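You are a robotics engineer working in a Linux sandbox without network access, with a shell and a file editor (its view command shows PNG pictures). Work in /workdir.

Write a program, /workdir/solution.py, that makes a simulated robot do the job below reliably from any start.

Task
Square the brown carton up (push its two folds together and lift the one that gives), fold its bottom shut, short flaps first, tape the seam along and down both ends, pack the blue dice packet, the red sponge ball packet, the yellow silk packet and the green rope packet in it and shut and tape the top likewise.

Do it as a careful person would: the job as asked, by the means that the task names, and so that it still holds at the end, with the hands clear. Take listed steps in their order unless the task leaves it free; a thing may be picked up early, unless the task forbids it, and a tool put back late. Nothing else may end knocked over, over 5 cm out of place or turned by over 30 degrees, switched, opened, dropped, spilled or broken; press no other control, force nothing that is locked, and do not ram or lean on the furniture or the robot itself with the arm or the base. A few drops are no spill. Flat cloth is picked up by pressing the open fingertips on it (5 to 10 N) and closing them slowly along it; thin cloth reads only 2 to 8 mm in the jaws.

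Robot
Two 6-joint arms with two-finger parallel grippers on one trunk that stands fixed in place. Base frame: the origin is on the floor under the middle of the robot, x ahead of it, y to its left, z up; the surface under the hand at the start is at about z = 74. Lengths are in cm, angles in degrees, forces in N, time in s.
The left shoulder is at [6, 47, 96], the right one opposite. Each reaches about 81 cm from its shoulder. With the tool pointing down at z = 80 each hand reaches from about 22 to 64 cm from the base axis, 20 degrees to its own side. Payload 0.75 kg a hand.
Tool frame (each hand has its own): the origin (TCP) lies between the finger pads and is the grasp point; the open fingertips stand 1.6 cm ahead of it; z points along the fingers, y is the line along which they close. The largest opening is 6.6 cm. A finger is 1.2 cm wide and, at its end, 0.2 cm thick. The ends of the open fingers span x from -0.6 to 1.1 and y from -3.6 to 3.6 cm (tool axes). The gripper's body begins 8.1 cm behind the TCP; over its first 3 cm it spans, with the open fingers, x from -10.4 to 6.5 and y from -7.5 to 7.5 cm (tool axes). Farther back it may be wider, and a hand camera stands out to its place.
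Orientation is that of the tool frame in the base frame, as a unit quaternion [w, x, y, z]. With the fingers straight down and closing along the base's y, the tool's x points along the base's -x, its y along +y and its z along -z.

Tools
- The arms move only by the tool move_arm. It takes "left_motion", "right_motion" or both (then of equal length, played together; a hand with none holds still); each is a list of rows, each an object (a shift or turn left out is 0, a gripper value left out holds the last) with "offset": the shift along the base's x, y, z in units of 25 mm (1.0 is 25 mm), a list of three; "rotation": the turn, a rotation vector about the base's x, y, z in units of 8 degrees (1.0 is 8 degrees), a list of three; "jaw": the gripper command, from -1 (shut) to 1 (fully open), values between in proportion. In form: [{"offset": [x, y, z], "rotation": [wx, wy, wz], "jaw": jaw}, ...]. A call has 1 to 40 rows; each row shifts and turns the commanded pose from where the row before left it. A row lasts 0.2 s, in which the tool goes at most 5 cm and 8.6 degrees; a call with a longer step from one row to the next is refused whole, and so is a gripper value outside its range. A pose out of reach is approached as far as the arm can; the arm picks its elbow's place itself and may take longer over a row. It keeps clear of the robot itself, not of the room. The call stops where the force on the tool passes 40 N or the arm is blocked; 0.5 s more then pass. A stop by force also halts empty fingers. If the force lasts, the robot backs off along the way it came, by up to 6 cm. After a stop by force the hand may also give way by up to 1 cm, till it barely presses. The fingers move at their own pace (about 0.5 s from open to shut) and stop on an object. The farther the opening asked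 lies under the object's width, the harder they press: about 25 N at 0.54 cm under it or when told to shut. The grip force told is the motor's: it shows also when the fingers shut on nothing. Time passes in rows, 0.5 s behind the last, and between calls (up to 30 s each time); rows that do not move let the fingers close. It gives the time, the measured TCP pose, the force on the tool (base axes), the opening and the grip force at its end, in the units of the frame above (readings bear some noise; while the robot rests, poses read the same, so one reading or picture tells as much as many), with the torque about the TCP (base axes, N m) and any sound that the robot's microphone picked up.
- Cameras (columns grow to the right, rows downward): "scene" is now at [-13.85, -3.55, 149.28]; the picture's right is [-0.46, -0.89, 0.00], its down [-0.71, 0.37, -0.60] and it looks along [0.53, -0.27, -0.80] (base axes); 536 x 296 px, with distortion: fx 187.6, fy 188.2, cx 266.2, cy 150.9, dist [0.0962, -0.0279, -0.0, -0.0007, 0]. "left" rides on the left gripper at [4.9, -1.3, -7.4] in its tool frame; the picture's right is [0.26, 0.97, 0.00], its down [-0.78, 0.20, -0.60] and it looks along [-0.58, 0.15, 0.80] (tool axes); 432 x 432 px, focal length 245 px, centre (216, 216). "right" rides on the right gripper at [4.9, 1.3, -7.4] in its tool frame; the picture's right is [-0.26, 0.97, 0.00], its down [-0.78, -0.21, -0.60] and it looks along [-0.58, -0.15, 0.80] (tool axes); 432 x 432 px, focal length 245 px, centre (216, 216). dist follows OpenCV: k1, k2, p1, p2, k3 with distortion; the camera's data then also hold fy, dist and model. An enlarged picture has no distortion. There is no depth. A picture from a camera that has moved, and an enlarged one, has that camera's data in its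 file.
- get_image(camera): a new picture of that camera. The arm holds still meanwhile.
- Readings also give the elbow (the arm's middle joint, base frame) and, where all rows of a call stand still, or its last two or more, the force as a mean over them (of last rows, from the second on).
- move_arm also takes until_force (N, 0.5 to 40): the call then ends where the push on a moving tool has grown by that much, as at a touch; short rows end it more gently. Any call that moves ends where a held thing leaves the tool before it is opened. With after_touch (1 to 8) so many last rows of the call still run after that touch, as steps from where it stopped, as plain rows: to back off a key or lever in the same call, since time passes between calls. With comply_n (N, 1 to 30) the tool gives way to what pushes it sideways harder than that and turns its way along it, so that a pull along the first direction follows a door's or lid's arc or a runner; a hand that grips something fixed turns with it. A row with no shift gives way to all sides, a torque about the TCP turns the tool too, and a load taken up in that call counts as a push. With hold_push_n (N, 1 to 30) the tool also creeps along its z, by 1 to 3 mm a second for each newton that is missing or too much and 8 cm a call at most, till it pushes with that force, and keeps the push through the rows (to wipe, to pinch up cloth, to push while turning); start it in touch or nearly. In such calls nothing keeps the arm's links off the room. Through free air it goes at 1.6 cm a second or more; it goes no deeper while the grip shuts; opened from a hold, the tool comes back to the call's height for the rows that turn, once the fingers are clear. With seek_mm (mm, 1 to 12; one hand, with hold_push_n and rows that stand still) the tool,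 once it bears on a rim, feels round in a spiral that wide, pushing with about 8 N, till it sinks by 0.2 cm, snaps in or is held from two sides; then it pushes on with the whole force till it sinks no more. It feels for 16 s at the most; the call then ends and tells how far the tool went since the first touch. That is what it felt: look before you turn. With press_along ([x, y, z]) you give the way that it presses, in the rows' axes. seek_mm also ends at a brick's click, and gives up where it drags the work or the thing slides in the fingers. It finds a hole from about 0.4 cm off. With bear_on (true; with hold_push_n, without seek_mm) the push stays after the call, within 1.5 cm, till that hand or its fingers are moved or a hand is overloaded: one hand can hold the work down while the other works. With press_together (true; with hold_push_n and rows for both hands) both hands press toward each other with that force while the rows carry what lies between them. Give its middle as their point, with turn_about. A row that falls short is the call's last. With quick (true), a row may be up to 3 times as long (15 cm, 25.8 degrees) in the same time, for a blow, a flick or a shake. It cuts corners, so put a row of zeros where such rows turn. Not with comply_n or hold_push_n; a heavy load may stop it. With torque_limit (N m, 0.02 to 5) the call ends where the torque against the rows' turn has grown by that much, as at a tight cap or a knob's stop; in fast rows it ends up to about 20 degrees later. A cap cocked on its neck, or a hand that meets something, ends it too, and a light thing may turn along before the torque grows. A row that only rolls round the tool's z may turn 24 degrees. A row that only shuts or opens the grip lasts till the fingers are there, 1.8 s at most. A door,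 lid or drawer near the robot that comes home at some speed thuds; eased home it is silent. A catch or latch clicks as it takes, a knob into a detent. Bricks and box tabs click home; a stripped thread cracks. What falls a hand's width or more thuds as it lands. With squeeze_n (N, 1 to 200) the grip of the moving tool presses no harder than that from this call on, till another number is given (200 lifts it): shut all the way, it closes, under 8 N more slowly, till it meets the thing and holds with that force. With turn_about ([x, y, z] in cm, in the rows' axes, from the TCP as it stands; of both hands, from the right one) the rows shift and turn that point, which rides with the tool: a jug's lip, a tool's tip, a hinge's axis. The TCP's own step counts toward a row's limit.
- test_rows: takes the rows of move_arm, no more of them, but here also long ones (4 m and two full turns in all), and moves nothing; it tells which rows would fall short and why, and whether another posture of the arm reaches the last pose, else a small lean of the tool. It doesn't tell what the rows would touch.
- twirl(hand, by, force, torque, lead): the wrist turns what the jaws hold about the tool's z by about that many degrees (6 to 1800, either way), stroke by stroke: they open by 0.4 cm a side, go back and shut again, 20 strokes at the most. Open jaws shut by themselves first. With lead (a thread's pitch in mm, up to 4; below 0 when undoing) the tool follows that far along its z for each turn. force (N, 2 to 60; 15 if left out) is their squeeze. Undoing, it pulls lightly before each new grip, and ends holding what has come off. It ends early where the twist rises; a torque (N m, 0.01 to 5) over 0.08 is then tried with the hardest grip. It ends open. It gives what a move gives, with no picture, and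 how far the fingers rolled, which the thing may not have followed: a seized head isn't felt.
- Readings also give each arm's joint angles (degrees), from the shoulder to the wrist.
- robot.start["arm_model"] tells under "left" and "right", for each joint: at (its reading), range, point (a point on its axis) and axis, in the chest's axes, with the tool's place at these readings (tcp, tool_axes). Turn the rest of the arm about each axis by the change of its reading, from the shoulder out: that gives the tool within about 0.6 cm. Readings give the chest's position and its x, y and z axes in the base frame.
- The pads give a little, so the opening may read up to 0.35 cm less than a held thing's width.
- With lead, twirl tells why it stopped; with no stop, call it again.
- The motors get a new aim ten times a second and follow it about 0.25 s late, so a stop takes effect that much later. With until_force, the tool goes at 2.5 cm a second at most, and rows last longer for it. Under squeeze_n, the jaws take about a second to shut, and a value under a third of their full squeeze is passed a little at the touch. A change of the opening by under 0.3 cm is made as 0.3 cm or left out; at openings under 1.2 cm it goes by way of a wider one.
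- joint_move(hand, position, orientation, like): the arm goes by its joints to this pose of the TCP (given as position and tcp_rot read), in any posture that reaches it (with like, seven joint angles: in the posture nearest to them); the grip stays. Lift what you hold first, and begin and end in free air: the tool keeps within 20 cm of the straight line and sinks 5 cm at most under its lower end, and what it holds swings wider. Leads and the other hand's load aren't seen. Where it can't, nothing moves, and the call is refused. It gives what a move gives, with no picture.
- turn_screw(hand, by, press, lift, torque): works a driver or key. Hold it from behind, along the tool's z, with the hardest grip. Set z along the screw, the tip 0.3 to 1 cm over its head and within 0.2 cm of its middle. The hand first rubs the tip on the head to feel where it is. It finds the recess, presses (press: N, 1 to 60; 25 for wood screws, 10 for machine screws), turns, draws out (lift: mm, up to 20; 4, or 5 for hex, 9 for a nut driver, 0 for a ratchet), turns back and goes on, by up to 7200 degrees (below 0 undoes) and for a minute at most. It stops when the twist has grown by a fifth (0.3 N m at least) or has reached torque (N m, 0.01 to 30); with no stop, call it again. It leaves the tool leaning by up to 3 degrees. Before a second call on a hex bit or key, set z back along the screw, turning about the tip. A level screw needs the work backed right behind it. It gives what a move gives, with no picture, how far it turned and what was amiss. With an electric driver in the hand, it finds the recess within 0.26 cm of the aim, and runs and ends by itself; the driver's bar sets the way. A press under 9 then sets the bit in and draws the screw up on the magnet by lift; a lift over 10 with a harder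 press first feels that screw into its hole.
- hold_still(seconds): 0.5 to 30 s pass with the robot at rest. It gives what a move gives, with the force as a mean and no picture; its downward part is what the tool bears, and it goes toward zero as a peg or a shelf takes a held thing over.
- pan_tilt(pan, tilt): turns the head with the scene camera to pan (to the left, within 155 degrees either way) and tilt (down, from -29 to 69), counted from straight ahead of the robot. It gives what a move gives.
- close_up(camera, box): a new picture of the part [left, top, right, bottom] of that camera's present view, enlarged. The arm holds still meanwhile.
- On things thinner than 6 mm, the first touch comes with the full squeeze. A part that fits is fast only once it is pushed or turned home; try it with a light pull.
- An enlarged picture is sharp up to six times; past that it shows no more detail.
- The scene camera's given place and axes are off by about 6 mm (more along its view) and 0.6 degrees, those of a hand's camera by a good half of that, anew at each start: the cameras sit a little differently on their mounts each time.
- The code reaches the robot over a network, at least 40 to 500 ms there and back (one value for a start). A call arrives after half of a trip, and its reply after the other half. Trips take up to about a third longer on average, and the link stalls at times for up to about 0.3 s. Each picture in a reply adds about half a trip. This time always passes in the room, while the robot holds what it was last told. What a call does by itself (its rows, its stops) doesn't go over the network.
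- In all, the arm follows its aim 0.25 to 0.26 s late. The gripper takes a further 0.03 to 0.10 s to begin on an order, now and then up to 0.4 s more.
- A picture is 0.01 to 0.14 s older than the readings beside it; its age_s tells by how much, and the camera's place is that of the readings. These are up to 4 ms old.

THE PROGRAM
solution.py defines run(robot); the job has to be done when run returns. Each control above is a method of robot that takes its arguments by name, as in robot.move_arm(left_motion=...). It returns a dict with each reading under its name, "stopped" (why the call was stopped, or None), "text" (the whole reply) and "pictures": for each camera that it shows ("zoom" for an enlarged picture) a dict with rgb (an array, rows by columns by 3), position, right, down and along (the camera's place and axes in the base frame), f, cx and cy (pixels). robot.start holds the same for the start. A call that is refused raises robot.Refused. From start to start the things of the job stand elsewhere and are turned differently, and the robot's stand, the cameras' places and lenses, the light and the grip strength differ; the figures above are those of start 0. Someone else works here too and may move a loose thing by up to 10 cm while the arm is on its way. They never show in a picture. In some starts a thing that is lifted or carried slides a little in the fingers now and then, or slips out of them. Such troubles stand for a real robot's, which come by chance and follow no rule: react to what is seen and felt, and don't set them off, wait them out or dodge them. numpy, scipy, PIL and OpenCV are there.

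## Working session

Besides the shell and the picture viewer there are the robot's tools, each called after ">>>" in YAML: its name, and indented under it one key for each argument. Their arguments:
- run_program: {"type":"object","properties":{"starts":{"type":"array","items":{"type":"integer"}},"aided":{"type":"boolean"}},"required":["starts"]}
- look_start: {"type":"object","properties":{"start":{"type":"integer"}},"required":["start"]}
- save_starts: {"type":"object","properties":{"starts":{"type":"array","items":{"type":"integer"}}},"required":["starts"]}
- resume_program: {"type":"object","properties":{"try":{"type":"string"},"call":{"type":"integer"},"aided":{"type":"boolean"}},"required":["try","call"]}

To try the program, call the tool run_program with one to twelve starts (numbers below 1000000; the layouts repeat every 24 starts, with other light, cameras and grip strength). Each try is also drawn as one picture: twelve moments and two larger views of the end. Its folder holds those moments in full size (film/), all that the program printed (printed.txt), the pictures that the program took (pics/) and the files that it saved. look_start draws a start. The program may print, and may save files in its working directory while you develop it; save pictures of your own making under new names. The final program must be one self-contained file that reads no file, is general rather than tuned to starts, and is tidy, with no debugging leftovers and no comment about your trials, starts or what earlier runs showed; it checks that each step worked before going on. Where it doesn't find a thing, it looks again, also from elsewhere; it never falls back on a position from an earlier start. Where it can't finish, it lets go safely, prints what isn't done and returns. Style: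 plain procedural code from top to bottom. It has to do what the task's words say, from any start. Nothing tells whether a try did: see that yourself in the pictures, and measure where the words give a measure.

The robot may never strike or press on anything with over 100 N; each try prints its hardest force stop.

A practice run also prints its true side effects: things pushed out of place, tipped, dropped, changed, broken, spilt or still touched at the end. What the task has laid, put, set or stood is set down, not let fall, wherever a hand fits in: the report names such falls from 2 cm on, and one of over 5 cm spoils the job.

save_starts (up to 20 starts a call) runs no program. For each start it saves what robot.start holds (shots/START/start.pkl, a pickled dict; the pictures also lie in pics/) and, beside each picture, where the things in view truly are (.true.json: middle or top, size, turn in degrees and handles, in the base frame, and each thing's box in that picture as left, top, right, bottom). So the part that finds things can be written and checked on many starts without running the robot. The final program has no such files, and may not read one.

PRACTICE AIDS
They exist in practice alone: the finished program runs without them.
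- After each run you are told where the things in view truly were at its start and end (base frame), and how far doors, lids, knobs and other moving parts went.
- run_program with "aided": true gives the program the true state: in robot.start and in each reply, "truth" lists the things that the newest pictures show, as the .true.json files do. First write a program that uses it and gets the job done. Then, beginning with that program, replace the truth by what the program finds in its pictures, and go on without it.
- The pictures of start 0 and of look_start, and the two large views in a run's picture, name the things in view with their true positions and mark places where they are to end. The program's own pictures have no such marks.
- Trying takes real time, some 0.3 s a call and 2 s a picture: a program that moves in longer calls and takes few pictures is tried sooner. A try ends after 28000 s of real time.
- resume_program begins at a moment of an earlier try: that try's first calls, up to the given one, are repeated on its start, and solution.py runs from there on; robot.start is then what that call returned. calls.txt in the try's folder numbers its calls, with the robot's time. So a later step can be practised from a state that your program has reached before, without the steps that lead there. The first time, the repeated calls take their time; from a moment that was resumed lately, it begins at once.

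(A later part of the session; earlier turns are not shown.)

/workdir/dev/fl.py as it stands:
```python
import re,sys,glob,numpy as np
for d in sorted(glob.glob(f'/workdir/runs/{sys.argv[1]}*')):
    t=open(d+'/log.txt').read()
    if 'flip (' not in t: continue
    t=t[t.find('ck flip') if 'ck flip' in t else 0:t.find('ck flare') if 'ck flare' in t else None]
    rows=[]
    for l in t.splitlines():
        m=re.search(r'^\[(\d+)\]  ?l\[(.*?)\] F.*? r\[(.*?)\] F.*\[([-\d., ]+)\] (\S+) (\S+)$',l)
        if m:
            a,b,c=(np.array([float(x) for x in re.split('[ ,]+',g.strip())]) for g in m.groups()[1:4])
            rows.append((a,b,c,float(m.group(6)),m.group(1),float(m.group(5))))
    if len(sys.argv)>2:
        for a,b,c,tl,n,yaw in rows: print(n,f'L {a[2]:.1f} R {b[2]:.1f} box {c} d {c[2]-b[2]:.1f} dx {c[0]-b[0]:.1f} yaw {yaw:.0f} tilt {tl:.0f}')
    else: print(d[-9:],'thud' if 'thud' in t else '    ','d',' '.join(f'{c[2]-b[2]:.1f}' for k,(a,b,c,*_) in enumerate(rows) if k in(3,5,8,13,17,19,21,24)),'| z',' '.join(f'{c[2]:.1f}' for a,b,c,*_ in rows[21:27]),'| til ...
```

```bash
cd /workdir; python3 dev/fl.py '173' v 2>/dev/null | head -0; sed -i 's/{sys.argv\[1\]}_\*/{sys.argv[1]}*/' dev/fl.py; python3 dev/fl.py 173_start129 v; awk '/ck flip/,/^\[53[0-9]\]/' runs/173_start129/log.txt | grep "flip (\|STOP\|>>" | sed 's/  */ /g' | cut -c1-130; grep " box \[" runs/173_start129/log.txt | sed -n '/\[47[0-9]\]/p' | cut -c1-100; for s in 122 132 127 143; do grep -B2 -A4 "ck flare" runs/173_start$s/log.txt | grep " box \[" | cut -c1-60 | sed 's/  */ /g' | tr '\n' '|'; echo; done
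```

```text
480 L 83.2 R 84.8 box [ 39.2 -28.1  86.6] d 1.8 dx -0.6 yaw -8 tilt 90
482 L 82.9 R 84.8 box [ 39.4 -28.   86.6] d 1.8 dx -0.7 yaw -9 tilt 90
484 L 81.6 R 84.8 box [ 39.4 -27.7  86.7] d 1.9 dx -0.7 yaw -9 tilt 90
486 L 82.2 R 85.0 box [ 39.5 -27.6  86.8] d 1.8 dx -0.7 yaw -9 tilt 91
489 L 84.2 R 86.4 box [ 39.5 -27.1  88.3] d 1.9 dx -0.6 yaw -10 tilt 96
491 L 83.7 R 87.1 box [ 39.4 -26.9  88.8] d 1.7 dx -0.6 yaw -10 tilt 98
493 L 93.6 R 91.0 box [ 39.6 -27.4  92.4] d 1.4 dx -0.7 yaw -10 tilt 83
495 L 93.7 R 92.1 box [ 39.1 -27.1  93.5] d 1.4 dx -0.7 yaw -8 tilt 86
497 L 93.3 R 93.0 box [ 38.8 -26.8  94.4] d 1.4 dx -0.7 yaw -8 tilt 91
499 L 94.2 R 93.5 box [ 38.7 -26.8  94.9] d 1.4 dx -0.6 yaw -8 tilt 89
501 L 93.7 R 93.7 box [ 38.8 -26.6  95.1] d 1.4 dx -0.6 yaw -8 tilt 92
504 L 94.0 R 93.8 box [ 38.2 -26.2  94.7] d 0.9 dx -1.1 yaw -8 tilt 93
506 L 94.6 R 93.7 box [ 38.  -26.1  94.1] d 0.4 dx -1.4 yaw -8 tilt 93
508 L 94.6 R 93.7 box [ 38.  -26.   93.4] d -0.3 dx -1.6 yaw -5 tilt 94
510 L 94.0 R 93.7 box [ 39.  -26.6  92.6] d -1.1 dx -1.4 yaw 25 tilt 96
512 L 93.3 R 93.6 box [ 39.6 -26.9  92. ] d -1.6 dx -1.0 yaw 133 tilt 98
514 L 92.9 R 93.6 box [ 40.1 -27.2  91.6] d -2.0 dx -0.5 yaw 153 tilt 98
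516 L 92.9 R 94.0 box [ 41.1 -28.5  91.8] d -2.2 dx 0.1 yaw 168 tilt 98
518 L 92.6 R 94.5 box [ 41.5 -28.7  92.3] d -2.2 dx 0.7 yaw 169 tilt 99
520 L 92.2 R 94.5 box [ 40.6 -28.5  79.2] d -15.3 dx 0.1 yaw 170 tilt 90
523 L 91.1 R 92.9 box [ 39.6 -28.9  79.2] d -13.7 dx 2.1 yaw 172 tilt 89
525 L 87.7 R 87.9 box [ 39.2 -31.6  79.2] d -8.7 dx 1.1 yaw 170 tilt 90
527 L 84.4 R 85.8 box [ 39.9 -31.6  79.2] d -6.6 dx -0.2 yaw 170 tilt 90
529 L 84.6 R 85.1 box [ 40.  -31.6  79.2] d -5.9 dx -0.4 yaw 170 tilt 89
531 L 79.9 R 85.3 box [ 40.  -31.8  79.2] d -6.1 dx -0.4 yaw 170 tilt 88
533 L 81.0 R 85.4 box [ 40.  -31.7  79.2] d -6.2 dx -0.4 yaw 170 tilt 89
535 L 80.9 R 85.4 box [ 40.  -31.7  79.2] d -6.2 dx -0.4 yaw 170 tilt 89
538 L 81.3 R 85.8 box [ 39.9 -32.9  79. ] d -6.8 dx -0.2 yaw 171 tilt 76
540 L 83.4 R 87.6 box [ 39.8 -33.4  78.9] d -8.7 dx 0.0 yaw 171 tilt 70
[482] flip (180, 0, 1) l [ 1.4 0.6 -0.6] [1.5 0.2 1.3] F20 r [ 0.5 0. -0. ] [-0.4 0.4 -1.1] F-9
[484] flip (180, 0, 1) l [ 1. 0.9 -1.9] [1.9 1. 1.1] F5 r [0.5 0.3 0. ] [-0.4 0.5 -1. ] F-10
[486] flip (180, 0, 1) l [ 0.8 0.9 -1.3] [1.3 0. 0.4] F-2 r [0.6 0.5 0.2] [ 0.1 -0.1 -1.1] F-13
[489] flip (180, 2, 1) l [ 1.1 1.1 -1.4] [1.2 0. 0.8] F-8 r [ 0.4 0.8 -0.4] [ 0.1 0.6 -1.2] F-15
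[490] STOP row 3 (left hand): at 40 N call move
[491] flip (180, 4, 0.8) l [ 0.7 1.1 -4. ] [7.2 0.7 0.3] F8 r [ 0.3 0.9 -1.6] [-1.2 0.7 -0.9] F-1
[493] flip (180, 5.5, 0.6) l [2.6 1.3 3.8] [-6.6 -2.4 4.1] F5 r [0.6 0.9 0.7] [ 0.4 -0.9 -0.9] F-17
[495] flip (180, 7, 0.4) l [1.6 1.3 2.2] [-3.4 -1.1 2.6] F10 r [0.1 1. 0.3] [-0. -0.6 -0.3] F-19
[497] flip (180, 8, 0.25) l [1.3 1.4 0.8] [-1. 0.2 1.1] F26 r [-0.2 1.2 0.2] [0.1 0.3 0.6] F-18
[499] flip (180, 8.5, 0.1) l [1.2 1.4 1. ] [-1.5 0.5 0.6] F10 r [-0.4 1.3 0.2] [0.2 0.2 1. ] F-14
[501] flip (180, 9) l [ 1.3 1.6 -0.1] [-0.2 0.7 0.6] F21 r [-0.3 1.5 -0.1] [-0.2 0.5 0.9] F-18
[504] flip (200, 9) l [1.2 1.8 0.2] [-0.7 0.9 0.4] F16 r [-0.5 1.7 -0. ] [-0.1 0.5 0.8] F-14
[506] flip (220, 9) l [1.2 1.8 0.8] [-1.2 0.4 -0.6] F18 r [-0.4 1.7 -0.1] [-0.2 -0.1 0.8] F-15
[508] flip (240, 9) l [1.3 2. 0.8] [-1.1 -0.2 -0.6] F9 r [-0.2 1.7 -0.1] [-0.2 0. 0.5] F-15
[510] flip (260, 9) l [1.2 2.1 0.2] [-0.1 -0.2 -1. ] F10 r [ 0.7 1.2 -0.1] [-0.2 -0.1 -1.2] F-16
[512] flip (280, 9) l [ 1. 2.2 -0.5] [ 0.6 0.2 -1.2] F12 r [ 0.9 1. -0.2] [-0.1 -0.1 -1.6] F-15
[514] flip (300, 9) l [ 1. 2.1 -0.8] [ 1.1 0.5 -0.9] F12 r [ 0.9 0.9 -0.2] [ 0.2 0.1 -2. ] F-16
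[516] flip (320, 9) l [-1.2 0.3 -0.9] [ 1.8 -0.8 -3.2] F12 r [1.4 0.2 0.2] [ 0.4 -0.6 -3.2] F-18
[518] flip (340, 9) l [-0.7 0.2 -1.2] [ 2.1 -0.7 -1.8] F16 r [1.2 0.1 0.7] [ 0.7 -0.8 -3. ] F-20
[519] STOP row 5 (right hand): the arm was blocked (hand on something outside); the comman call move
[520] flip (360, 9) l [-0.3 0.2 -1.5] [ 2.7 2.9 -0.4] F-0 r [ 0.9 -0.1 0.6] [ 1. 2.1 -2.2] F-0
[523] flip (0, 6, 0.2) l [-2.9 -1.5 0.4] [-3.3 -0.6 -1.3] F8 r [-2.4 2.8 2. ] [ 2.2 -1.4 5.1] F-5
[525] flip (0, 3, 0.55) l [-0.9 -3.6 0.6] [-1.8 -1.2 -0.5] F20 r [-2.2 5.9 0.1] [-0.7 -1.2 6. ] F-8
[527] flip (0, 0.5, 0.85) l [ 1.6 -2.9 0.1] [-0.4 -1.4 1.6] F23 r [-0.3 6.2 0.5] [-0.3 0.3 2.1] F-13
[528] STOP row 3 (left hand): at 40 N call move
[528] >> left row 2 (row 2: joint 2 at its end ; short by 0.4 cm and 1.0 degrees)
[529] flip (0, -1.5, 1) l [ 1.5 -2.8 2.4] [-4.8 -2. 1. ] F4 r [0. 6.2 1.8] [0.8 0.8 1.4] F1
[530] STOP row 7 (right hand): at 41 N call move
[472] box [ 40.7 -20.5  91.6] -9 fit 0.61 err [0.3 0.1] 1 skew 2/2 [90 90 90 91] [90 97 91 90]
[849] box [ 36.9 -16. 84.3] -5 fit 0.94 err [0.2 0.4] 0 sk|[869] box [ 42.3 -16.1 84.3] -9 fit 0.90 err [0.4 0.2] 2 sk|[887] box [ 42.8 -13.5 84.3] -10 fit 1.00 err [0.4 0.2] 1 s|[907] box [ 41.9 -23.5 84.3] -87 fit 0.96 err [0.2 0.4] 0 s|
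[582] box [ 37.1 -16.1 84.3] -4 fit 0.97 err [-0.8 -0. ] 0 |[602] box [ 41.2 -15.8 84.3] -10 fit 0.90 err [-0.7 0.1] -|[620] box [ 41.5 -13.7 84.3] -11 fit 0.98 err [-0.7 -0. ] -|[640] box [ 41.8 -33.6 84.3] -86 fit 0.94 err [-1.2 0.1] -|
[494] box [ 37.2 -15.8 84.3] -2 fit 0.93 err [-0.4 0.3] 1 |[514] box [ 41.3 -15.8 84.3] -10 fit 0.89 err [-0.1 0.3] 0|[532] box [ 41.8 -13.6 84.3] -11 fit 0.90 err [-0.2 0.2] 1|[552] box [ 41.7 -25.4 84.3] -86 fit 0.93 err [-0.4 0.3] 1|
[551] box [ 37.4 -15.6 84.3] -7 fit 1.01 err [0.2 0.1] -0 s|[571] box [ 41.2 -15.9 84.3] -10 fit 0.94 err [0.2 0.1] 0 s|[589] box [ 41.9 -14. 84.3] -10 fit 1.05 err [0.3 0.1] -0 |[609] box [ 41.9 -22.5 84.3] -86 fit 0.99 err [ 0.2 -0.1] 0|
```

```bash
cd /workdir && wc -l src/*.py && cat src/60_box.py
```

```text
    5 src/00_doc.py
  385 src/10_base.py
  210 src/20_see.py
  145 src/25_seebox.py
  111 src/30_calibrate.py
  249 src/50_flat.py
  399 src/60_box.py
  412 src/70_tape.py
  251 src/80_pack.py
   55 src/90_run.py
 2222 total


# ---------------------------------------------------------------- handling the box

# Headings of the box's length: across the robot for the short flaps and for packing, away from it for the rest.
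ACROSS, AWAY = -86.0, -10.0
BOX_HALF = vec(11.4, 7.8)


def box_axes():
    """The middle of the box's rim, the direction of its length and the one across it."""
    u = heading(S['box']['yaw'])
    return S['box']['rim'], u, np.cross(Z, u)


def upright():
    return S['box']['rim'][2] < RIM_UPRIGHT + 3


def work_place(yaw):
    """Where the box stands clear of the tray and as near as can be to the middle of both hands' reach."""
    def cost(p):
        faults = [2.5 - clearance(S['tray'], p, yaw, BOX_HALF),
                  S['edge'] - outline(p, yaw, (-11.4, 11.4), (-7.8, 7.8))[:, 0].min()]
        return np.maximum(faults, 0).sum() + 0.05 * norm(p - vec(41, -16, 0))

    return min((vec(x, y, 0) for x in np.arange(39, 44, 0.5) for y in np.arange(-26, -15, 0.5)), key=cost)


def cramp(p, R):
    """Above 0 where a pose of the right hand strains its arm, or comes too near to the box or the robot's stand."""
    flaps = S['box']['flaps'][2:]
    body = p + block((-10.4, -2, 6.5), (-7.5, 0, 7.5), (-8.1, -11)) @ R.T
    low = body[body[:, 2] < S['box']['rim'][2] + 1 + 7.5 * cosd(np.abs(flaps).min())]
    room = clearance(np.vstack([low, p + block((0,), (-5, 5), (-4,)) @ R.T]), S['box']['rim'], S['box']['yaw'],
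                     BOX_HALF + vec(0, 7.4 * sind(np.clip(-flaps.min(), 0, 35))))
    return max(0, strain('right', p, R)) + 2 * max(0, -room) + max(0, 15.5 - body[:, 0].min())


def roomiest(poses):
    """Which of some poses of the right hand is the least cramped, and how cramped even that one is."""
    faults = [max(cramp(p + d, R) for d in block((-0.7, 0.7), (-0.7, 0.7), (0,))) for p, R in poses]
    k = int(np.argmin([fault + 1 + R[2, 2] for fault, (_, R) in zip(faults, poses)]))
    return k, faults[k]


def drag(top, *places):
    """Presses the right fingertips on the top of a thing and drags it through some places."""
    axes = [tilted(heading(a), tilt) for a in range(-30, 196, 15) for tilt in (0, 12, 24, 36)]
    R = axes[roomiest([tool_at(top, R) for R in axes])[0]]
    press = {'hold_push_n': 10, 'press_along': [0, 0, -1]}
    travel(right=tool_at(level(top, 100), R) + (2.5,))
    come_down(right=tool_at(top + Z * 3, R), point=TIPS)
    move(right=aim('right'), still=20, **press)
    DBG('on top', at=top)
    for a, b in zip((top,) + places, places):
        shift(right=(b - a) * FLAT, step=0.8, **press)
    park('right')


def raise_tube():
    """Takes the lying tube by its upper bottom flap and stands it on its top flaps."""
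    middle, u, w = box_axes()
    skew = S['box']['skew']
    middle, goal = level(middle, TABLE + 7.85), work_place(ACROSS)
    flap = u * 7.65 * sind(skew) - w * 10.8 + Z * (15.3 * cosd(skew) - 7.65)

    def hold(angle, along, lift=2.5):
        t = angle / 90
        B = rot(Z, wrap(ACROSS - S['box']['yaw']) * t ** 3) @ rot(-u, angle)
        place = middle + (goal - middle) * vec(t, t ** 3, 0)
        place[2] = TABLE + 12.45 * sind(angle) + 7.85 * cosd(angle) + lift * min(1, 2 * t)
        return place + B @ (flap + u * along), B @ rot(-u, max(0, 22 - angle)) @ pointing(w, u)

    along = min(np.arange(-6, 3.1),
                key=lambda k: abs(k) / 4 + max(0, *[strain('right', *hold(a, k)) + 1 for a in (0, 90)]))
    p, R = hold(0, along)
    travel(right=[(p + Z * 18 - w * 3, hold(60, along)[1], 6.6), (p - w * 5.5 + Z * 4, R)])
    follow(right=[(p - w * k + Z * k * 0.37, R) for k in (5, 4, 2, 0)], step=1, still=1)
    jaws('right', 0, 5)
    move(right=[hold(a, along) for a in range(10, 91, 10)], step=1.5, turn=5)
    DBG('up')
    follow(right=[hold(90, along, lift) for lift in (2.5, 2.5, 1.3, 0.2)], mask=FLAT, step=0.6, still=1)
    DBG('down')
    jaws('right', 4)
    shift(right=Z * 6)
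    park('right')
    return dict(S['box'], rim=level(goal, RIM_UPSIDE_DOWN), yaw=ACROSS, lying=False)


def stand_up():
    for _ in range(3):
        S['box'] = insist('the opened carton', likeliest_box, raise_tube(), S['box'])
        if not S['box']['lying']:
            return
    raise Trouble('the carton does not stay on its end')


def move_box(goal, goal_yaw, lift):
    """Takes the standing box by its right-hand long flap to a place and a heading."""
    rim, u, w = box_axes()
    turn = wrap(goal_yaw - S['box']['yaw'])
    flare = np.clip(-S['box']['flaps'][3], 0, 30)
    out, up = (Z * cosd(a) - w * sind(a) for a in (flare, min(flare, 15)))
    hinge = -heading(S['box']['yaw'] + 90 - S['box']['skew']) * 7.65

    def held(t, height, side):
        B = rot(Z, turn * t)
        return rim + (goal - rim) * FLAT * t + B @ (hinge + up * 6.2) + Z * height, B @ pointing(-up, u * side)

    side = easiest('right', (-1, 1), lambda k: [held(t, 0, k) for t in np.linspace(0, 1, 7)])

    def hold(t, height):
        return held(t, height, side)

    R = hold(0, 0)[1]
    travel(right=(rim + hinge + out * 11.2 + Z * 4, R, 6))
    follow(right=[(rim + hinge + out * (6.2 + k), R) for k in (5, 4, 1.5, 0)], step=1, still=1)
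    jaws('right', 0, 4)
    follow(right=[hold(t, lift) for t in (0, 0.25, 0.5, 0.75, 1, 1)] + [hold(1, lift / 2), hold(1, 0)],
           mask=FLAT, step=1, turn=5)
    DBG('carried')
    jaws('right', 4)
    relax('right')
    shift(right=rot(Z, turn) @ out * 5 + Z * 2)
    park('right')
    S['box'].update(rim=level(goal, rim[2]), yaw=goal_yaw, skew=max(-2.0, S['box']['skew']))
    see_box()


def squeeze_corners():
    """Bends a standing tube that has sprung back past square, with its two sharp corners between the open jaws."""
    rim, u, _ = box_axes()
    diagonal = u * 11.2 + heading(S['box']['yaw'] + 90 - S['box']['skew']) * 7.65
    d, half = unit(diagonal), norm(diagonal)

    def at(h, reach, option):
        return tool_at(rim - Z * 3 - d * SIDE[h] * reach, tilted(d * SIDE[h], *option)) + (3 if reach > 10.5 else 2,)

    options = [(tilt, roll) for tilt in (55, 50, 60, 65) for roll in (0, 180)]
    options = {h: easiest(h, options, lambda option: [at(h, k, option) for k in (8.4, half + 3)]) for h in HANDS}
    DBG('squeeze', options)
    travel(**{h: raised(at(h, half + 4, options[h]), 14) for h in HANDS})
    come_down(**{h: at(h, half + 2, options[h]) for h in HANDS}, point=TIPS)
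    follow(**{h: [at(h, k, options[h]) for k in np.linspace(half, 8.4, 7)] for h in HANDS}, point=TIPS, step=0.6)
    call('hold_still', seconds=20)
    DBG('squeezed')
    move(**{h: at(h, half + 3, options[h]) for h in HANDS}, step=0.4)
    park(*HANDS)
    S['box'].update(skew=-8.0, yaw=S['box']['yaw'] - 5)
    see_box()


def place_box(yaw, slack=2.0):
    """Brings the box to the work place at a heading, and trues it up while its walls are still loose.

    The table holds a box that was bent past square as it is, so it has to be lifted to spring back.
    """
    goal = work_place(yaw)
    for _ in range(7):
        box = S['box']
        loose = not upright() and box['flaps'][0] < 45
        if norm((goal - box['rim']) * FLAT) > slack or abs(wrap(yaw - box['yaw'])) > 3 * slack or loose and box['skew'] < -4:
            move_box(goal, yaw, 0.3 if S['packed'] else 3)
        elif loose and box['skew'] > 4:
            squeeze_corners()
        else:
            return


def push_short_flaps():
    """Folds both short flaps in at once, so that the box stays put."""
    rim, u, _ = box_axes()

    def at(h, tilt, angle, radius, off=0.3):
        n = SIDE[h] * heading(S['box']['yaw'] - S['box']['skew'] * np.interp(angle, (16, 48), (1, 0)))
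        spot = rim - Z * 0.3 - u * SIDE[h] * 11.2 + rot(np.cross(Z, n), angle) @ (Z * radius - n * off)
        return tool_at(spot, tilted(n, tilt), finger_front(0) if angle > 50 else finger_back(0)) + (6,)

    tilts = {h: easiest(h, range(41, 54, 2), lambda t: [at(h, t, 112, 4.2)]) for h in HANDS}
    travel(**{h: at(h, tilts[h], 0, 13, 3) for h in HANDS})
    come_down(**{h: at(h, tilts[h], 0, 5.7, 1.8) for h in HANDS})
    DBG('short', tilts)
    for angles in ((0, 8, 16), (26, 37, 48), (60, 72, 84), (98, 112)):
        follow(**{h: [at(h, tilts[h], a, np.interp(a, (0, 60, 90), (5.7, 4.6, 4.2))) for a in angles] for h in HANDS},
               point=TIPS, step=0.7, turn=3)
        DBG(angles[-1])
    shift(left=Z * 6, right=Z * 6, step=1.5)
    shift(left=Z * 6 - u * 8, right=Z * 8 + u * 5)
    park(*HANDS)
    S['box']['flaps'][:2] = 62
    see_box(0, 1)


def fold_short_flaps():
    for _ in range(3):
        place_box(ACROSS)
        push_short_flaps()
        if min(S['box']['flaps'][:2]) > 40:
            return
    raise Trouble('the short flaps do not stay folded')


def tuck(end):
    """Bends a short flap far down between the jaws, so that it springs back no higher than level."""
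    rim, u, w = box_axes()
    packed = bool(S['packed'])

    def at(inside, height, jaw):
        return tool_at(rim + u * end * (11.2 - inside) + Z * height, tilted(w, 10)) + (jaw,)

    travel(right=at(-0.4, 11, 6.6))
    come_down(right=at(-0.4, 4.2, 6.6), point=TIPS)
    follow(right=[at(*spot, 6.6) for spot in ((0.2, 2.8), (1, 1.4), (1.5, 0), (1.5, -2.5), (1.5, -3.6))],
           point=TIPS, step=0.8)
    DBG('in')
    move(right=(aim('right')[0] + u * end * 1.2, aim('right')[1], 1), step=0.3, still=6, squeeze_n=10 if packed else 200)
    DBG('tucked')
    if packed:
        call('hold_still', seconds=20)
        DBG('held')
    move(right=(aim('right')[0] - u * end * 2.2 + Z * 2.2, aim('right')[1], 6), step=0.6, still=2, squeeze_n=200)
    DBG('open')
    shift(right=Z * 12, step=1.5)
    S['box']['flaps'][0 if end > 0 else 1] = 86 if packed else 96


def tuck_short_flaps():
    """A short flap that stands up would block the long ones. The near one looks higher than it is."""
    for _ in range(7):
        place_box(AWAY)
        ends = [end for end, angle, least in zip((1, -1), S['box']['flaps'], (80, 73)) if angle < least]
        if not ends:
            return
        for end in ends[:1] if S['packed'] else ends:
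            tuck(end)
        park('right')
        see_box(0, 1)
    if min(S['box']['flaps'][:2]) < 68:
        raise Trouble('the short flaps spring back too far')
    place_box(AWAY)


def hold_top(along, aside, opening, push):
    """Presses the left fingertips on the folded long flaps and leaves them there."""
    rim, u, w = box_axes()
    spot = rim + u * along + w * aside

    def at(height, tilt):
        place = spot + Z * (height + 0.2) + w * max(0, height - 2.5) * (not aside)
        return tool_at(place, tilted(heading(-75 if aside else -64), tilt), finger_front(0)) + (opening,)

    tilt = easiest('left', range(50, 65, 2), lambda t: [at(2, t)])
    travel(left=at(9, tilt))
    follow(left=[at(z, tilt) for z in (7, 6, 5, 4, 3, 2, 1, 0.3)], point=TIPS, gain=0.6, step=0.6)
    bear_down('left', push)
    S['box']['flaps'][:] = 90
    S['busy'].add('left')


def leave_top():
    let_up('left')
    park('left')
    S['busy'].discard('left')


def push_long_flaps(first, second):
    """Folds both long flaps in and leaves the left hand holding them down.

    The empty box would tip, so its flaps are pushed at once. The packed one would slide, so the second hand
    stays it while the first one folds.
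    """
    rim, u, w = box_axes()
    axes = {'left': tilted(heading(-78), 52), 'right': tilted(w, 48)}

    def at(h, inside, height):
        return tool_at(rim + u + w * SIDE[h] * (7.6 - inside) + Z * (height + 0.2), axes[h]) + (0,)

    def lead(ways):
        follow(**{h: [at(h, *p) for p in points] for h, points in ways.items()}, point=TIPS, gain=0.6, step=0.7)
        DBG([w[-1] for w in ways.values()])

    flare = dict(zip(HANDS, np.maximum(0, -S['box']['flaps'][2:])))
    out = {h: -2.5 - 7.4 * sind(flare[h]) for h in HANDS}
    under = {h: [(out[h], min(2, 7.4 * cosd(flare[h]) - 2.7))] * 2 for h in HANDS}
    rise = [(-4.3, 1.4), (-3.7, 2.3), (-3, 3.1), (-2.1, 3.7), (-1.1, 4.1), (-0.2, 4.5)]
    fold = [(0, 5), (0.8, 5), (1.6, 5), (2.4, 4.9), (3.1, 4.5), (3.7, 3.8), (4.2, 3),
            (4.5, 2), (4.5, 1), (4.5, 0.2), (4.5, -0.3)]
    travel(**{h: at(h, out[h] - 1.5, 11) for h in HANDS})
    come_down(**{h: at(h, out[h], 5) for h in HANDS}, point=TIPS)
    if upright() or max(flare.values()) > 20:
        lead({first: under[first] + [(-5.4, 1.2)] + rise[:3],
              second: under[second] + [(-4.4, 0.5), (-2.5, -0.3), (-1.3, -0.8), (-0.6, -0.8)]})
        lead({first: rise[3:] + fold[1:]})
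        lead({second: [(-2.5, -0.3), (-3.8, 0.8)] + rise[1:] + fold[1:]})
    else:
        lead({h: [(-1, 5)] + fold for h in HANDS})
    shift(left=Z * 4 + w * 1.5, step=1)
    shift(left=Z * 4)
    hold_top(-4.5, 0, 6.6, 18)
    DBG('held')
    shift(right=Z * 4 - w, step=1)
    shift(right=Z * 6 - w * 8)
    park('right')


def fold_long_flaps():
    """On a skewed box the near short flap juts out to one side, so the long flap on the other side goes first."""
    order = HANDS if S['box']['skew'] > 1.5 else HANDS[::-1]
    for _ in range(4):
        push_long_flaps(*order)
        shut, ajar = find_box(S['box']), find_box(dict(S['box'], flaps=vec(90, 90, 50, 50)), (2, 3))
        box = ajar if not shut or ajar and ajar['fit'] > shut['fit'] + 0.05 else shut
        if box and min(box['flaps'][2:]) > 80 and norm(box['rim'] - S['box']['rim']) < 3.5:
            S['box'] = box
            return
        leave_top()
        S['box']['flaps'][2:] = 50
        see_box(0, 1, 2, 3)
        if max(S['box']['flaps'][2:]) < 20:
            place_box(AWAY)
        order = order[::-1]
    raise Trouble('the long flaps do not lie flat')


def turn_over():
    """Lifts the box between the open fingertips of both hands and turns it the right way up.

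    Fingertips only hold where they are nearly square to a wall. Near the table the tray leaves the left hand no room
    for that, so there the right one bears the box, and the left one, tilted and a little lower, only presses.
    """
    rim, _, w = box_axes()
    middle = level(rim, TABLE + 10.8)
    lag = {h: np.zeros(3) for h in HANDS}
    twist = {h: np.eye(3) for h in HANDS}

    def at(h, roll, height, low=0.0, off=0.0):
        dip, height = (40, max(height - 1.2 * low, -4.4)) if h == 'left' else (8, height)
        place = middle + Z * height + w * SIDE[h] * (7.85 + off)
        return tool_at(place, tilted(-w * SIDE[h], 90 - dip * low, roll * SIDE[h])) + (6.6,)

    def carry(*points):
        """Both hands have to stay on one axis, or the box slips."""
        for point in points:
            goals = {h: at(h, *point) for h in HANDS}
            move(**{h: (g[0] + lag[h], twist[h] @ g[1]) for h, g in goals.items()}, step=1, turn=6, still=1,
                 hold_push_n=9, press_together=True)
            for h, g in goals.items():
                p, R = pose(h)
                miss = (g[0] - p) * (FLAT if point[1] < -2 else 1)
                lag[h] = np.clip(lag[h] + 0.7 * (miss - w * (miss @ w)), -5, 5)
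                twist[h] = turned(0.6 * rotvec(g[1] @ R.T)) @ twist[h]
            DBG_FLIP(point, goals)
        DBG(points[-1])

    travel(**{h: at(h, 180, 17, 1, 4) for h in HANDS})
    come_down(8, **{h: at(h, 180, 0, 1, 1.8) for h in HANDS}, point=TIPS)
    shift(left=-w * 2.3, right=w * 2.3, step=0.5, still=2)
    lag.update({h: aim(h)[0] - at(h, 180, 0, 1)[0] for h in HANDS})
    carry(*[(180, 0, 1)] * 3)
    carry((180, 2, 1), (180, 4, 0.8), (180, 5.5, 0.6), (180, 7, 0.4), (180, 8, 0.25), (180, 8.5, 0.1), (180, 9))
    carry(*[(roll, 9) for roll in range(200, 361, 20)])
    carry((0, 6, 0.2), (0, 3, 0.55), (0, 0.5, 0.85), *[(0, height, 1) for height in (-1.5, -3, -4, -4.8)])
    shift(left=w * 2.5 + Z * 1.5, right=Z * 0.5 - w * 2.5, step=0.5)
    shift(left=w * 2 + Z * 2, right=Z * 2 - w * 1.5, step=0.7)
    shift(left=w * 3 + Z * 16, right=Z * 16 - w * 3, step=2)
    park(*HANDS)
    S['box'].update(rim=level(rim, RIM_UPRIGHT), flaps=np.zeros(4), skew=0.0, strip=False)
    see_box()


def push_flaps_out():
    """Bends both long flaps outward at once, so that the box stays put."""
    rim, _, w = box_axes()
    axes = {'left': tilted(heading(-80), 40), 'right': tilted(w, 42)}

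    def at(h, angle, above=0.1):
        edge = rim + w * SIDE[h] * (7.65 + 7.4 * sind(angle)) + Z * (7.4 * cosd(angle) + above)
        return tool_at(edge, axes[h], finger_front(3)) + (0,)

    travel(**{h: at(h, -8, 6) for h in HANDS})
    come_down(3, **{h: at(h, -8, 0.7) for h in HANDS}, point=TIPS)
    follow(**{h: [at(h, a) for a in np.linspace(0, 58, 8)] for h in HANDS}, gain=0.6, step=0.7)
    DBG('spread')
    relax(*HANDS)
    shift(left=Z * 7, right=Z * 7, step=1.5)
    park(*HANDS)
    S['box']['flaps'][2:] = -33
    see_box(2, 3)


def spread_long_flaps():
    """Makes room for a hand in the box."""
    for attempt in range(4):
        place_box(AWAY, 2 if attempt else 3.5)
        push_flaps_out()
        if max(S['box']['flaps'][2:]) < -19:
            return
    raise Trouble('the long flaps do not stay spread')
```

```bash
cd /workdir && cat src/10_base.py
```

```text
from contextlib import suppress

import cv2
import numpy as np
from scipy import ndimage
from scipy.optimize import least_squares
from scipy.spatial.transform import Rotation

# Lengths are in cm and angles in degrees, in the base frame.
TABLE = 74.0
HANDS = ('left', 'right')
SIDE = {'left': 1, 'right': -1}
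Z = np.array([0.0, 0.0, 1.0])
FLAT = np.array([1.0, 1.0, 0.0])
TIPS = np.array([0.35, 0.0, 1.6])

# What is known about this run: readings, aims, calibration and where things are.
S = {}


class Trouble(Exception):
    """A step that did not work and that trying again did not mend."""


# ---------------------------------------------------------------- geometry

def vec(*a):
    return np.array(a, float)


def sind(a):
    return np.sin(np.radians(a))


def cosd(a):
    return np.cos(np.radians(a))


def norm(v):
    return float(np.linalg.norm(v))


def unit(v):
    return np.asarray(v, float) / norm(v)


def wrap(a, period=360, middle=0):
    return (a - middle + period / 2) % period - period / 2 + middle


def heading(a):
    return vec(cosd(a), sind(a), 0)


def bearing(v):
    return float(np.degrees(np.arctan2(v[1], v[0])))


def level(p, z):
    return vec(p[0], p[1], z)


def turned(v):
    """The matrix of a rotation vector."""
    return Rotation.from_rotvec(np.radians(v)).as_matrix()


def rot(axis, a):
    return turned(unit(axis) * a)


def rotvec(R):
    return np.degrees(Rotation.from_matrix(R).as_rotvec())


def tilted(d, tilt, roll=0):
    """Tool axes with the fingers leaning from straight down toward the level direction d."""
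    y = np.cross(Z, d)
    z = d * sind(tilt) - Z * cosd(tilt)
    return np.column_stack([np.cross(y, z), y, z]) @ rot(Z, roll)


def pointing(z, x):
    """Tool axes with the fingers along z and the tool's x as near to x as can be."""
    x = unit(x - z * (x @ z))
    return np.column_stack([x, np.cross(z, x), z])


def finger_back(s):
    """The point s cm up the fingers' edge on the side of the camera's mount, in tool axes."""
    return vec(-0.14 - 0.35 * s, 0, 1.6 - 0.94 * s)


def finger_front(s):
    """The same on the side of the hand's camera."""
    return vec(0.85 + 0.19 * s, 0, 1.6 - 0.98 * s)


def tool_at(place, R, point=TIPS):
    """The pose that puts a point of the tool, by default the fingertips, at a place."""
    return place - R @ np.asarray(point, float), R


# ---------------------------------------------------------------- the arms

def shoulder(h):
    return vec(6, 47 * SIDE[h], 96)


def forward(h, q):
    """The tool's pose at six joint angles."""
    y = vec(0, 1, 0)
    upper = turned(Z * q[0]) @ turned(y * q[1])
    fore = upper @ turned(y * q[2])
    R = fore @ turned(Z * q[3]) @ turned(y * q[4]) @ turned(Z * q[5])
    return shoulder(h) + upper @ vec(5.96, 0, 30) + fore[:, 2] * 30 + R[:, 2] * 19.97, R


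def stretch(h, p, R):
    """How far the wrist lies from the shoulder; the arm is straight at about 60."""
    return norm(p - R[:, 2] * 19.97 - shoulder(h))


def inverse(h, p, R):
    """The joint angles for a pose, with the wrist bent the way it is now."""
    w = p - R[:, 2] * 19.97 - shoulder(h)
    upper, fore, crook = np.hypot(5.96, 30), 30.0, np.arctan2(5.96, 30)
    d = min(norm(w), upper + fore - 1e-6)
    q0 = np.arctan2(w[1], w[0])
    q1 = np.arctan2(np.hypot(w[0], w[1]), w[2]) - crook
    q1 -= np.arccos((upper ** 2 + d * d - fore ** 2) / (2 * upper * d))
    q2 = np.arccos((d * d - upper ** 2 - fore ** 2) / (2 * upper * fore)) + crook
    M = Rotation.from_euler('ZY', [q0, q1 + q2]).as_matrix().T @ R
    q = np.degrees([q0, q1, q2, np.arctan2(M[1, 2], M[0, 2]),
                    np.arccos(np.clip(M[2, 2], -1, 1)), np.arctan2(M[2, 1], -M[2, 0])])
    if S['reply'][h + '_joint angles'][5] < 0:
        q[3:] = wrap(q[3] + 180), -q[4], wrap(q[5] + 180)
    return q


def corrected(h, p, R, sign):
    """Takes a pose as read to the true one (sign 1) or back (sign -1)."""
    q = inverse(h, p, R)
    p0, R0 = forward(h, q)
    p1, R1 = forward(h, q + sign * S['offsets'][h])
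    return p + p1 - p0, R1 @ R0.T @ R


def strain(h, p, R):
    """Above 0 where a pose comes close to the end of the arm's reach or of a joint."""
    q, d = inverse(h, p, R), stretch(h, p, R)
    return max(d - 57, 25 - d, (q[1] - 64) / 2.5, (abs(q[3]) - 160) / 3, (q[4] - 115) / 3, (abs(q[5]) - 165) / 3)


def easiest(h, options, poses):
    """The first option whose poses lie well within a hand's reach, or else the one nearest to that."""
    return min(options, key=lambda option: max(0, *[strain(h, *w[:2]) for w in poses(option)]))


def in_reach(h, p, R):
    out = p - R[:, 2] * 19.97 - shoulder(h)
    return p - unit(out) * max(0, norm(out) - 59.5), R


def call(name, **args):
    reply = getattr(S['robot'], name)(**args)
    if 'left_position' in reply:
        S['reply'] = reply
    return reply


def reading(h):
    w, x, y, z = S['reply'][h + '_tcp_rot']
    return np.array(S['reply'][h + '_position'], float), Rotation.from_quat([x, y, z, w]).as_matrix()


def pose(h):
    return corrected(h, *reading(h), 1)


def aim(h):
    return corrected(h, *S['aim'][h], 1)


def gap(h):
    return S['reply'][h + '_finger_gap']


def force(h):
    return vec(*S['reply'][h + '_wrist_force'])


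def move(left=None, right=None, step=3.0, turn=7.0, still=0, **options):
    """Runs each hand through its waypoints (place, axes[, opening]). False if it was stopped."""
    ways = {h: [w] if isinstance(w, tuple) else list(w) for h, w in zip(HANDS, (left, right)) if w}
    rows = {h: [] for h in ways}
    at = {h: S['aim'][h] for h in ways}
    for k in range(max(map(len, ways.values()))):
        points = {h: w[min(k, len(w) - 1)] for h, w in ways.items()}
        to = {h: in_reach(h, *corrected(h, w[0], w[1], -1)) for h, w in points.items()}
        legs = {h: (to[h][0] - at[h][0], rotvec(to[h][1] @ at[h][1].T)) for h in ways}
        n = int(np.ceil(max(max(norm(d) / step, norm(w) / turn, 0.5) for d, w in legs.values())))
        for h, (d, w) in legs.items():
            row = {'offset': (d / n / 2.5).tolist(), 'rotation': (w / n / 8).tolist()}
            if len(points[h]) > 2:
                row['jaw'] = float(np.clip(points[h][2] / 3.3 - 1, -1, 1))
            rows[h] += [row] * n
        at = to
    rows = {h: r + [{'offset': [0, 0, 0]}] * still for h, r in rows.items()}
    for first in range(0, len(rows[next(iter(rows))]), 40):
        reply = call('move_arm', **{h + '_motion': r[first:first + 40] for h, r in rows.items()}, **options)
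        short = [h for h in ways if reply['stopped'] or h + ' hand out of reach' in reply['text']]
        if short:
            break
    for h in ways:
        S['aim'][h] = reading(h) if h in short else at[h]
    if 'hold_push_n' in options:
        S['crept'] |= set(ways)
    for h in set(S['bearing']) - set(ways) if reply['stopped'] else ():
        bear_down(h, S['bearing'][h])
    return not short


def shift(left=None, right=None, **options):
    shifts = {h: d for h, d in zip(HANDS, (left, right)) if d is not None}
    return move(**{h: (aim(h)[0] + d, aim(h)[1]) for h, d in shifts.items()}, **options)


def jaws(h, opening, still=3, **options):
    return move(**{h: aim(h) + (opening,)}, still=still, **options)


def between(h, a, b, t):
    """The pose part of the way from a to b, with the wrist's roll kept inside its range."""
    p = a[0] + (b[0] - a[0]) * t
    axis = np.cross(a[1][:, 2], b[1][:, 2])
    angle = np.degrees(np.arctan2(norm(axis), a[1][:, 2] @ b[1][:, 2]))
    R = rot(axis, angle * t) @ a[1] if angle > 0.01 else a[1]
    roll = inverse(h, *a[:2])[5] * (1 - t) + inverse(h, *b[:2])[5] * t
    return p, R @ rot(Z, roll - inverse(h, p, R)[5])


def travel(left=None, right=None, step=4.0, turn=8.0, **options):
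    """Like move, for long ways through free air."""
    ways = {}
    for h, way in zip(HANDS, (left, right)):
        if way:
            ways[h], a = [], aim(h)
            for b in [way] if isinstance(way, tuple) else way:
                ways[h] += [between(h, a, b, t) + b[2:] for t in np.linspace(0, 1, 7)[1:]]
                a = b
    return move(**ways, step=step, turn=turn, **options)


def follow(left=None, right=None, point=(0, 0, 0), mask=1, gain=0.7, cap=4.0, lagging=False, stops=0, **options):
    """Takes waypoints one call at a time, and adds to each what a point of the tool has lagged so far.

    In an outstretched arm friction alone can stop a call, so some stops may be allowed for.
    """
    ways = {h: w for h, w in zip(HANDS, (left, right)) if w}
    lag = {h: (aim(h)[0] - pose(h)[0]) * lagging for h in ways}
    for points in zip(*ways.values()):
        if not move(**{h: (w[0] + lag[h],) + w[1:] for h, w in zip(ways, points)}, **options):
            stops -= 1
            if stops < 0:
                return False
            continue
        for h, w in zip(ways, points):
            p, R = pose(h)
            lag[h] = lag[h] + gain * mask * (w[0] - p + (w[1] - R) @ point)
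            lag[h] *= min(1, cap / max(norm(lag[h]), 1e-6))
    return True


def come_down(height=4.0, point=(0, 0, 0), **goals):
    """Lowers hands onto their poses from above, all in one direction so that friction stays the same."""
    ways = {h: [(g[0] + Z * height * k,) + g[1:] for k in (1, 0.5, 0.15, 0)] for h, g in goals.items()}
    return follow(**ways, point=point, gain=0.8, step=1.2, still=1)


def raised(goal, height):
    return (goal[0] + Z * height,) + goal[1:]


def relax(*hands):
    """Takes the push out of hands that bear on something."""
    move(**{h: pose(h) for h in hands}, step=1)


def bear_down(h, push):
    """Has a hand that rests on something press it down, and keep pressing while the other one works.

    A stop of the other hand ends that push, so move renews it.
    """
    move(**{h: aim(h)}, hold_push_n=push, press_along=[0, 0, -1], bear_on=True, still=20)
    S['bearing'][h] = push


def let_up(h):
    S['bearing'].pop(h, None)
    shift(**{h: Z * 7}, step=1)
    reset_aim(h)


def touch_down(h, depth, push):
    """Lowers a hand till it meets something. Friction can stop it early, so it has to stop twice in one place."""
    goal, last = raised(aim(h), -depth), None
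    for _ in range(7):
        if move(**{h: goal}, step=0.4, until_force=push):
            return False
        if last is not None and norm(pose(h)[0] - last) < 0.15:
            break
        last = pose(h)[0]
    return True


def parked(h):
    return vec(27, 50 * SIDE[h], 104), tilted(heading(0), 0), 6.6


def reset_aim(h):
    """Sets a hand's aim anew in free air, as pressing with a set force shifts it by an unknown way."""
    if h in S['crept']:
        p, R = S['aim'][h]
        x, y, z, w = Rotation.from_matrix(R).as_quat().tolist()
        with suppress(S['robot'].Refused):
            call('joint_move', hand=h, position=p.tolist(), orientation=[w, x, y, z],
                 like=list(S['reply'][h + '_joint angles']))
            S['crept'].remove(h)


def park(*hands):
    """Takes empty hands up and out of the camera's view."""
    up = {h: Z * (103 - pose(h)[0][2]) for h in hands if pose(h)[0][2] < 100}
    if up:
        shift(**up)
    if hands:
        travel(**{h: parked(h) for h in hands})
    for h in hands:
        reset_aim(h)


# ---------------------------------------------------------------- the cameras

def camera(picture, error):
    """A scene picture's camera with its error of place and turn taken out."""
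    axes = np.column_stack([picture['right'], picture['down'], picture['along']])
    return dict(picture, place=picture['position'] + error[:3], axes=turned(error[3:]) @ axes)


def project(cam, points):
    d = (np.asarray(points, float) - cam['place']) @ cam['axes']
    xy = d[..., :2] / d[..., 2:]
    if 'dist' in cam:
        r2 = (xy ** 2).sum(-1, keepdims=True)
        xy = xy * (1 + cam['dist'][0] * r2 + cam['dist'][1] * r2 ** 2)
    return xy * vec(cam['f'], cam.get('fy', cam['f'])) + vec(cam['cx'], cam['cy'])


def look_at(place, half):
    """An enlarged scene picture that shows about half cm above and below a place, unless a hand is to look."""
    if S['hand looks']:
        return look_from_above(S['box']['rim'] + vec(20, 0, 0) if half > 25 and 'box' in S else place)
    cam = camera(S['scene'], S['lens'])
    rows, columns = cam['rgb'].shape[:2]
    r = half * cam['f'] / norm(place - cam['place']) * vec(columns / rows, 1)
    middle = np.clip(project(cam, place), r, vec(columns, rows) - r)
    box = [int(round(v)) for v in (*(middle - r), *(middle + r))]
    return camera(call('close_up', camera='scene', box=box)['pictures']['zoom'], S['lens'])


def hand_view(h):
    """A picture from a hand's camera, placed by where that hand truly is."""
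    picture = call('get_image', camera=h)['pictures'][h]
    (p, R), (q, Q) = reading(h), pose(h)
    axes = np.column_stack([picture['right'], picture['down'], picture['along']])
    return dict(picture, place=q + Q @ R.T @ (picture['position'] - p), axes=Q @ R.T @ axes)


def look_from_above(place):
    """A picture of a place from the nearest free hand. Of the whole table, only the part behind the box needs one."""
    h = min(HANDS, key=lambda h: (h in S['busy'], norm(place - shoulder(h))))
    d = unit((place - shoulder(h)) * FLAT)
    travel(**{h: (level(place - d * 6, 106), tilted(d, 0), 6.6)}, still=2)
    return hand_view(h)
```

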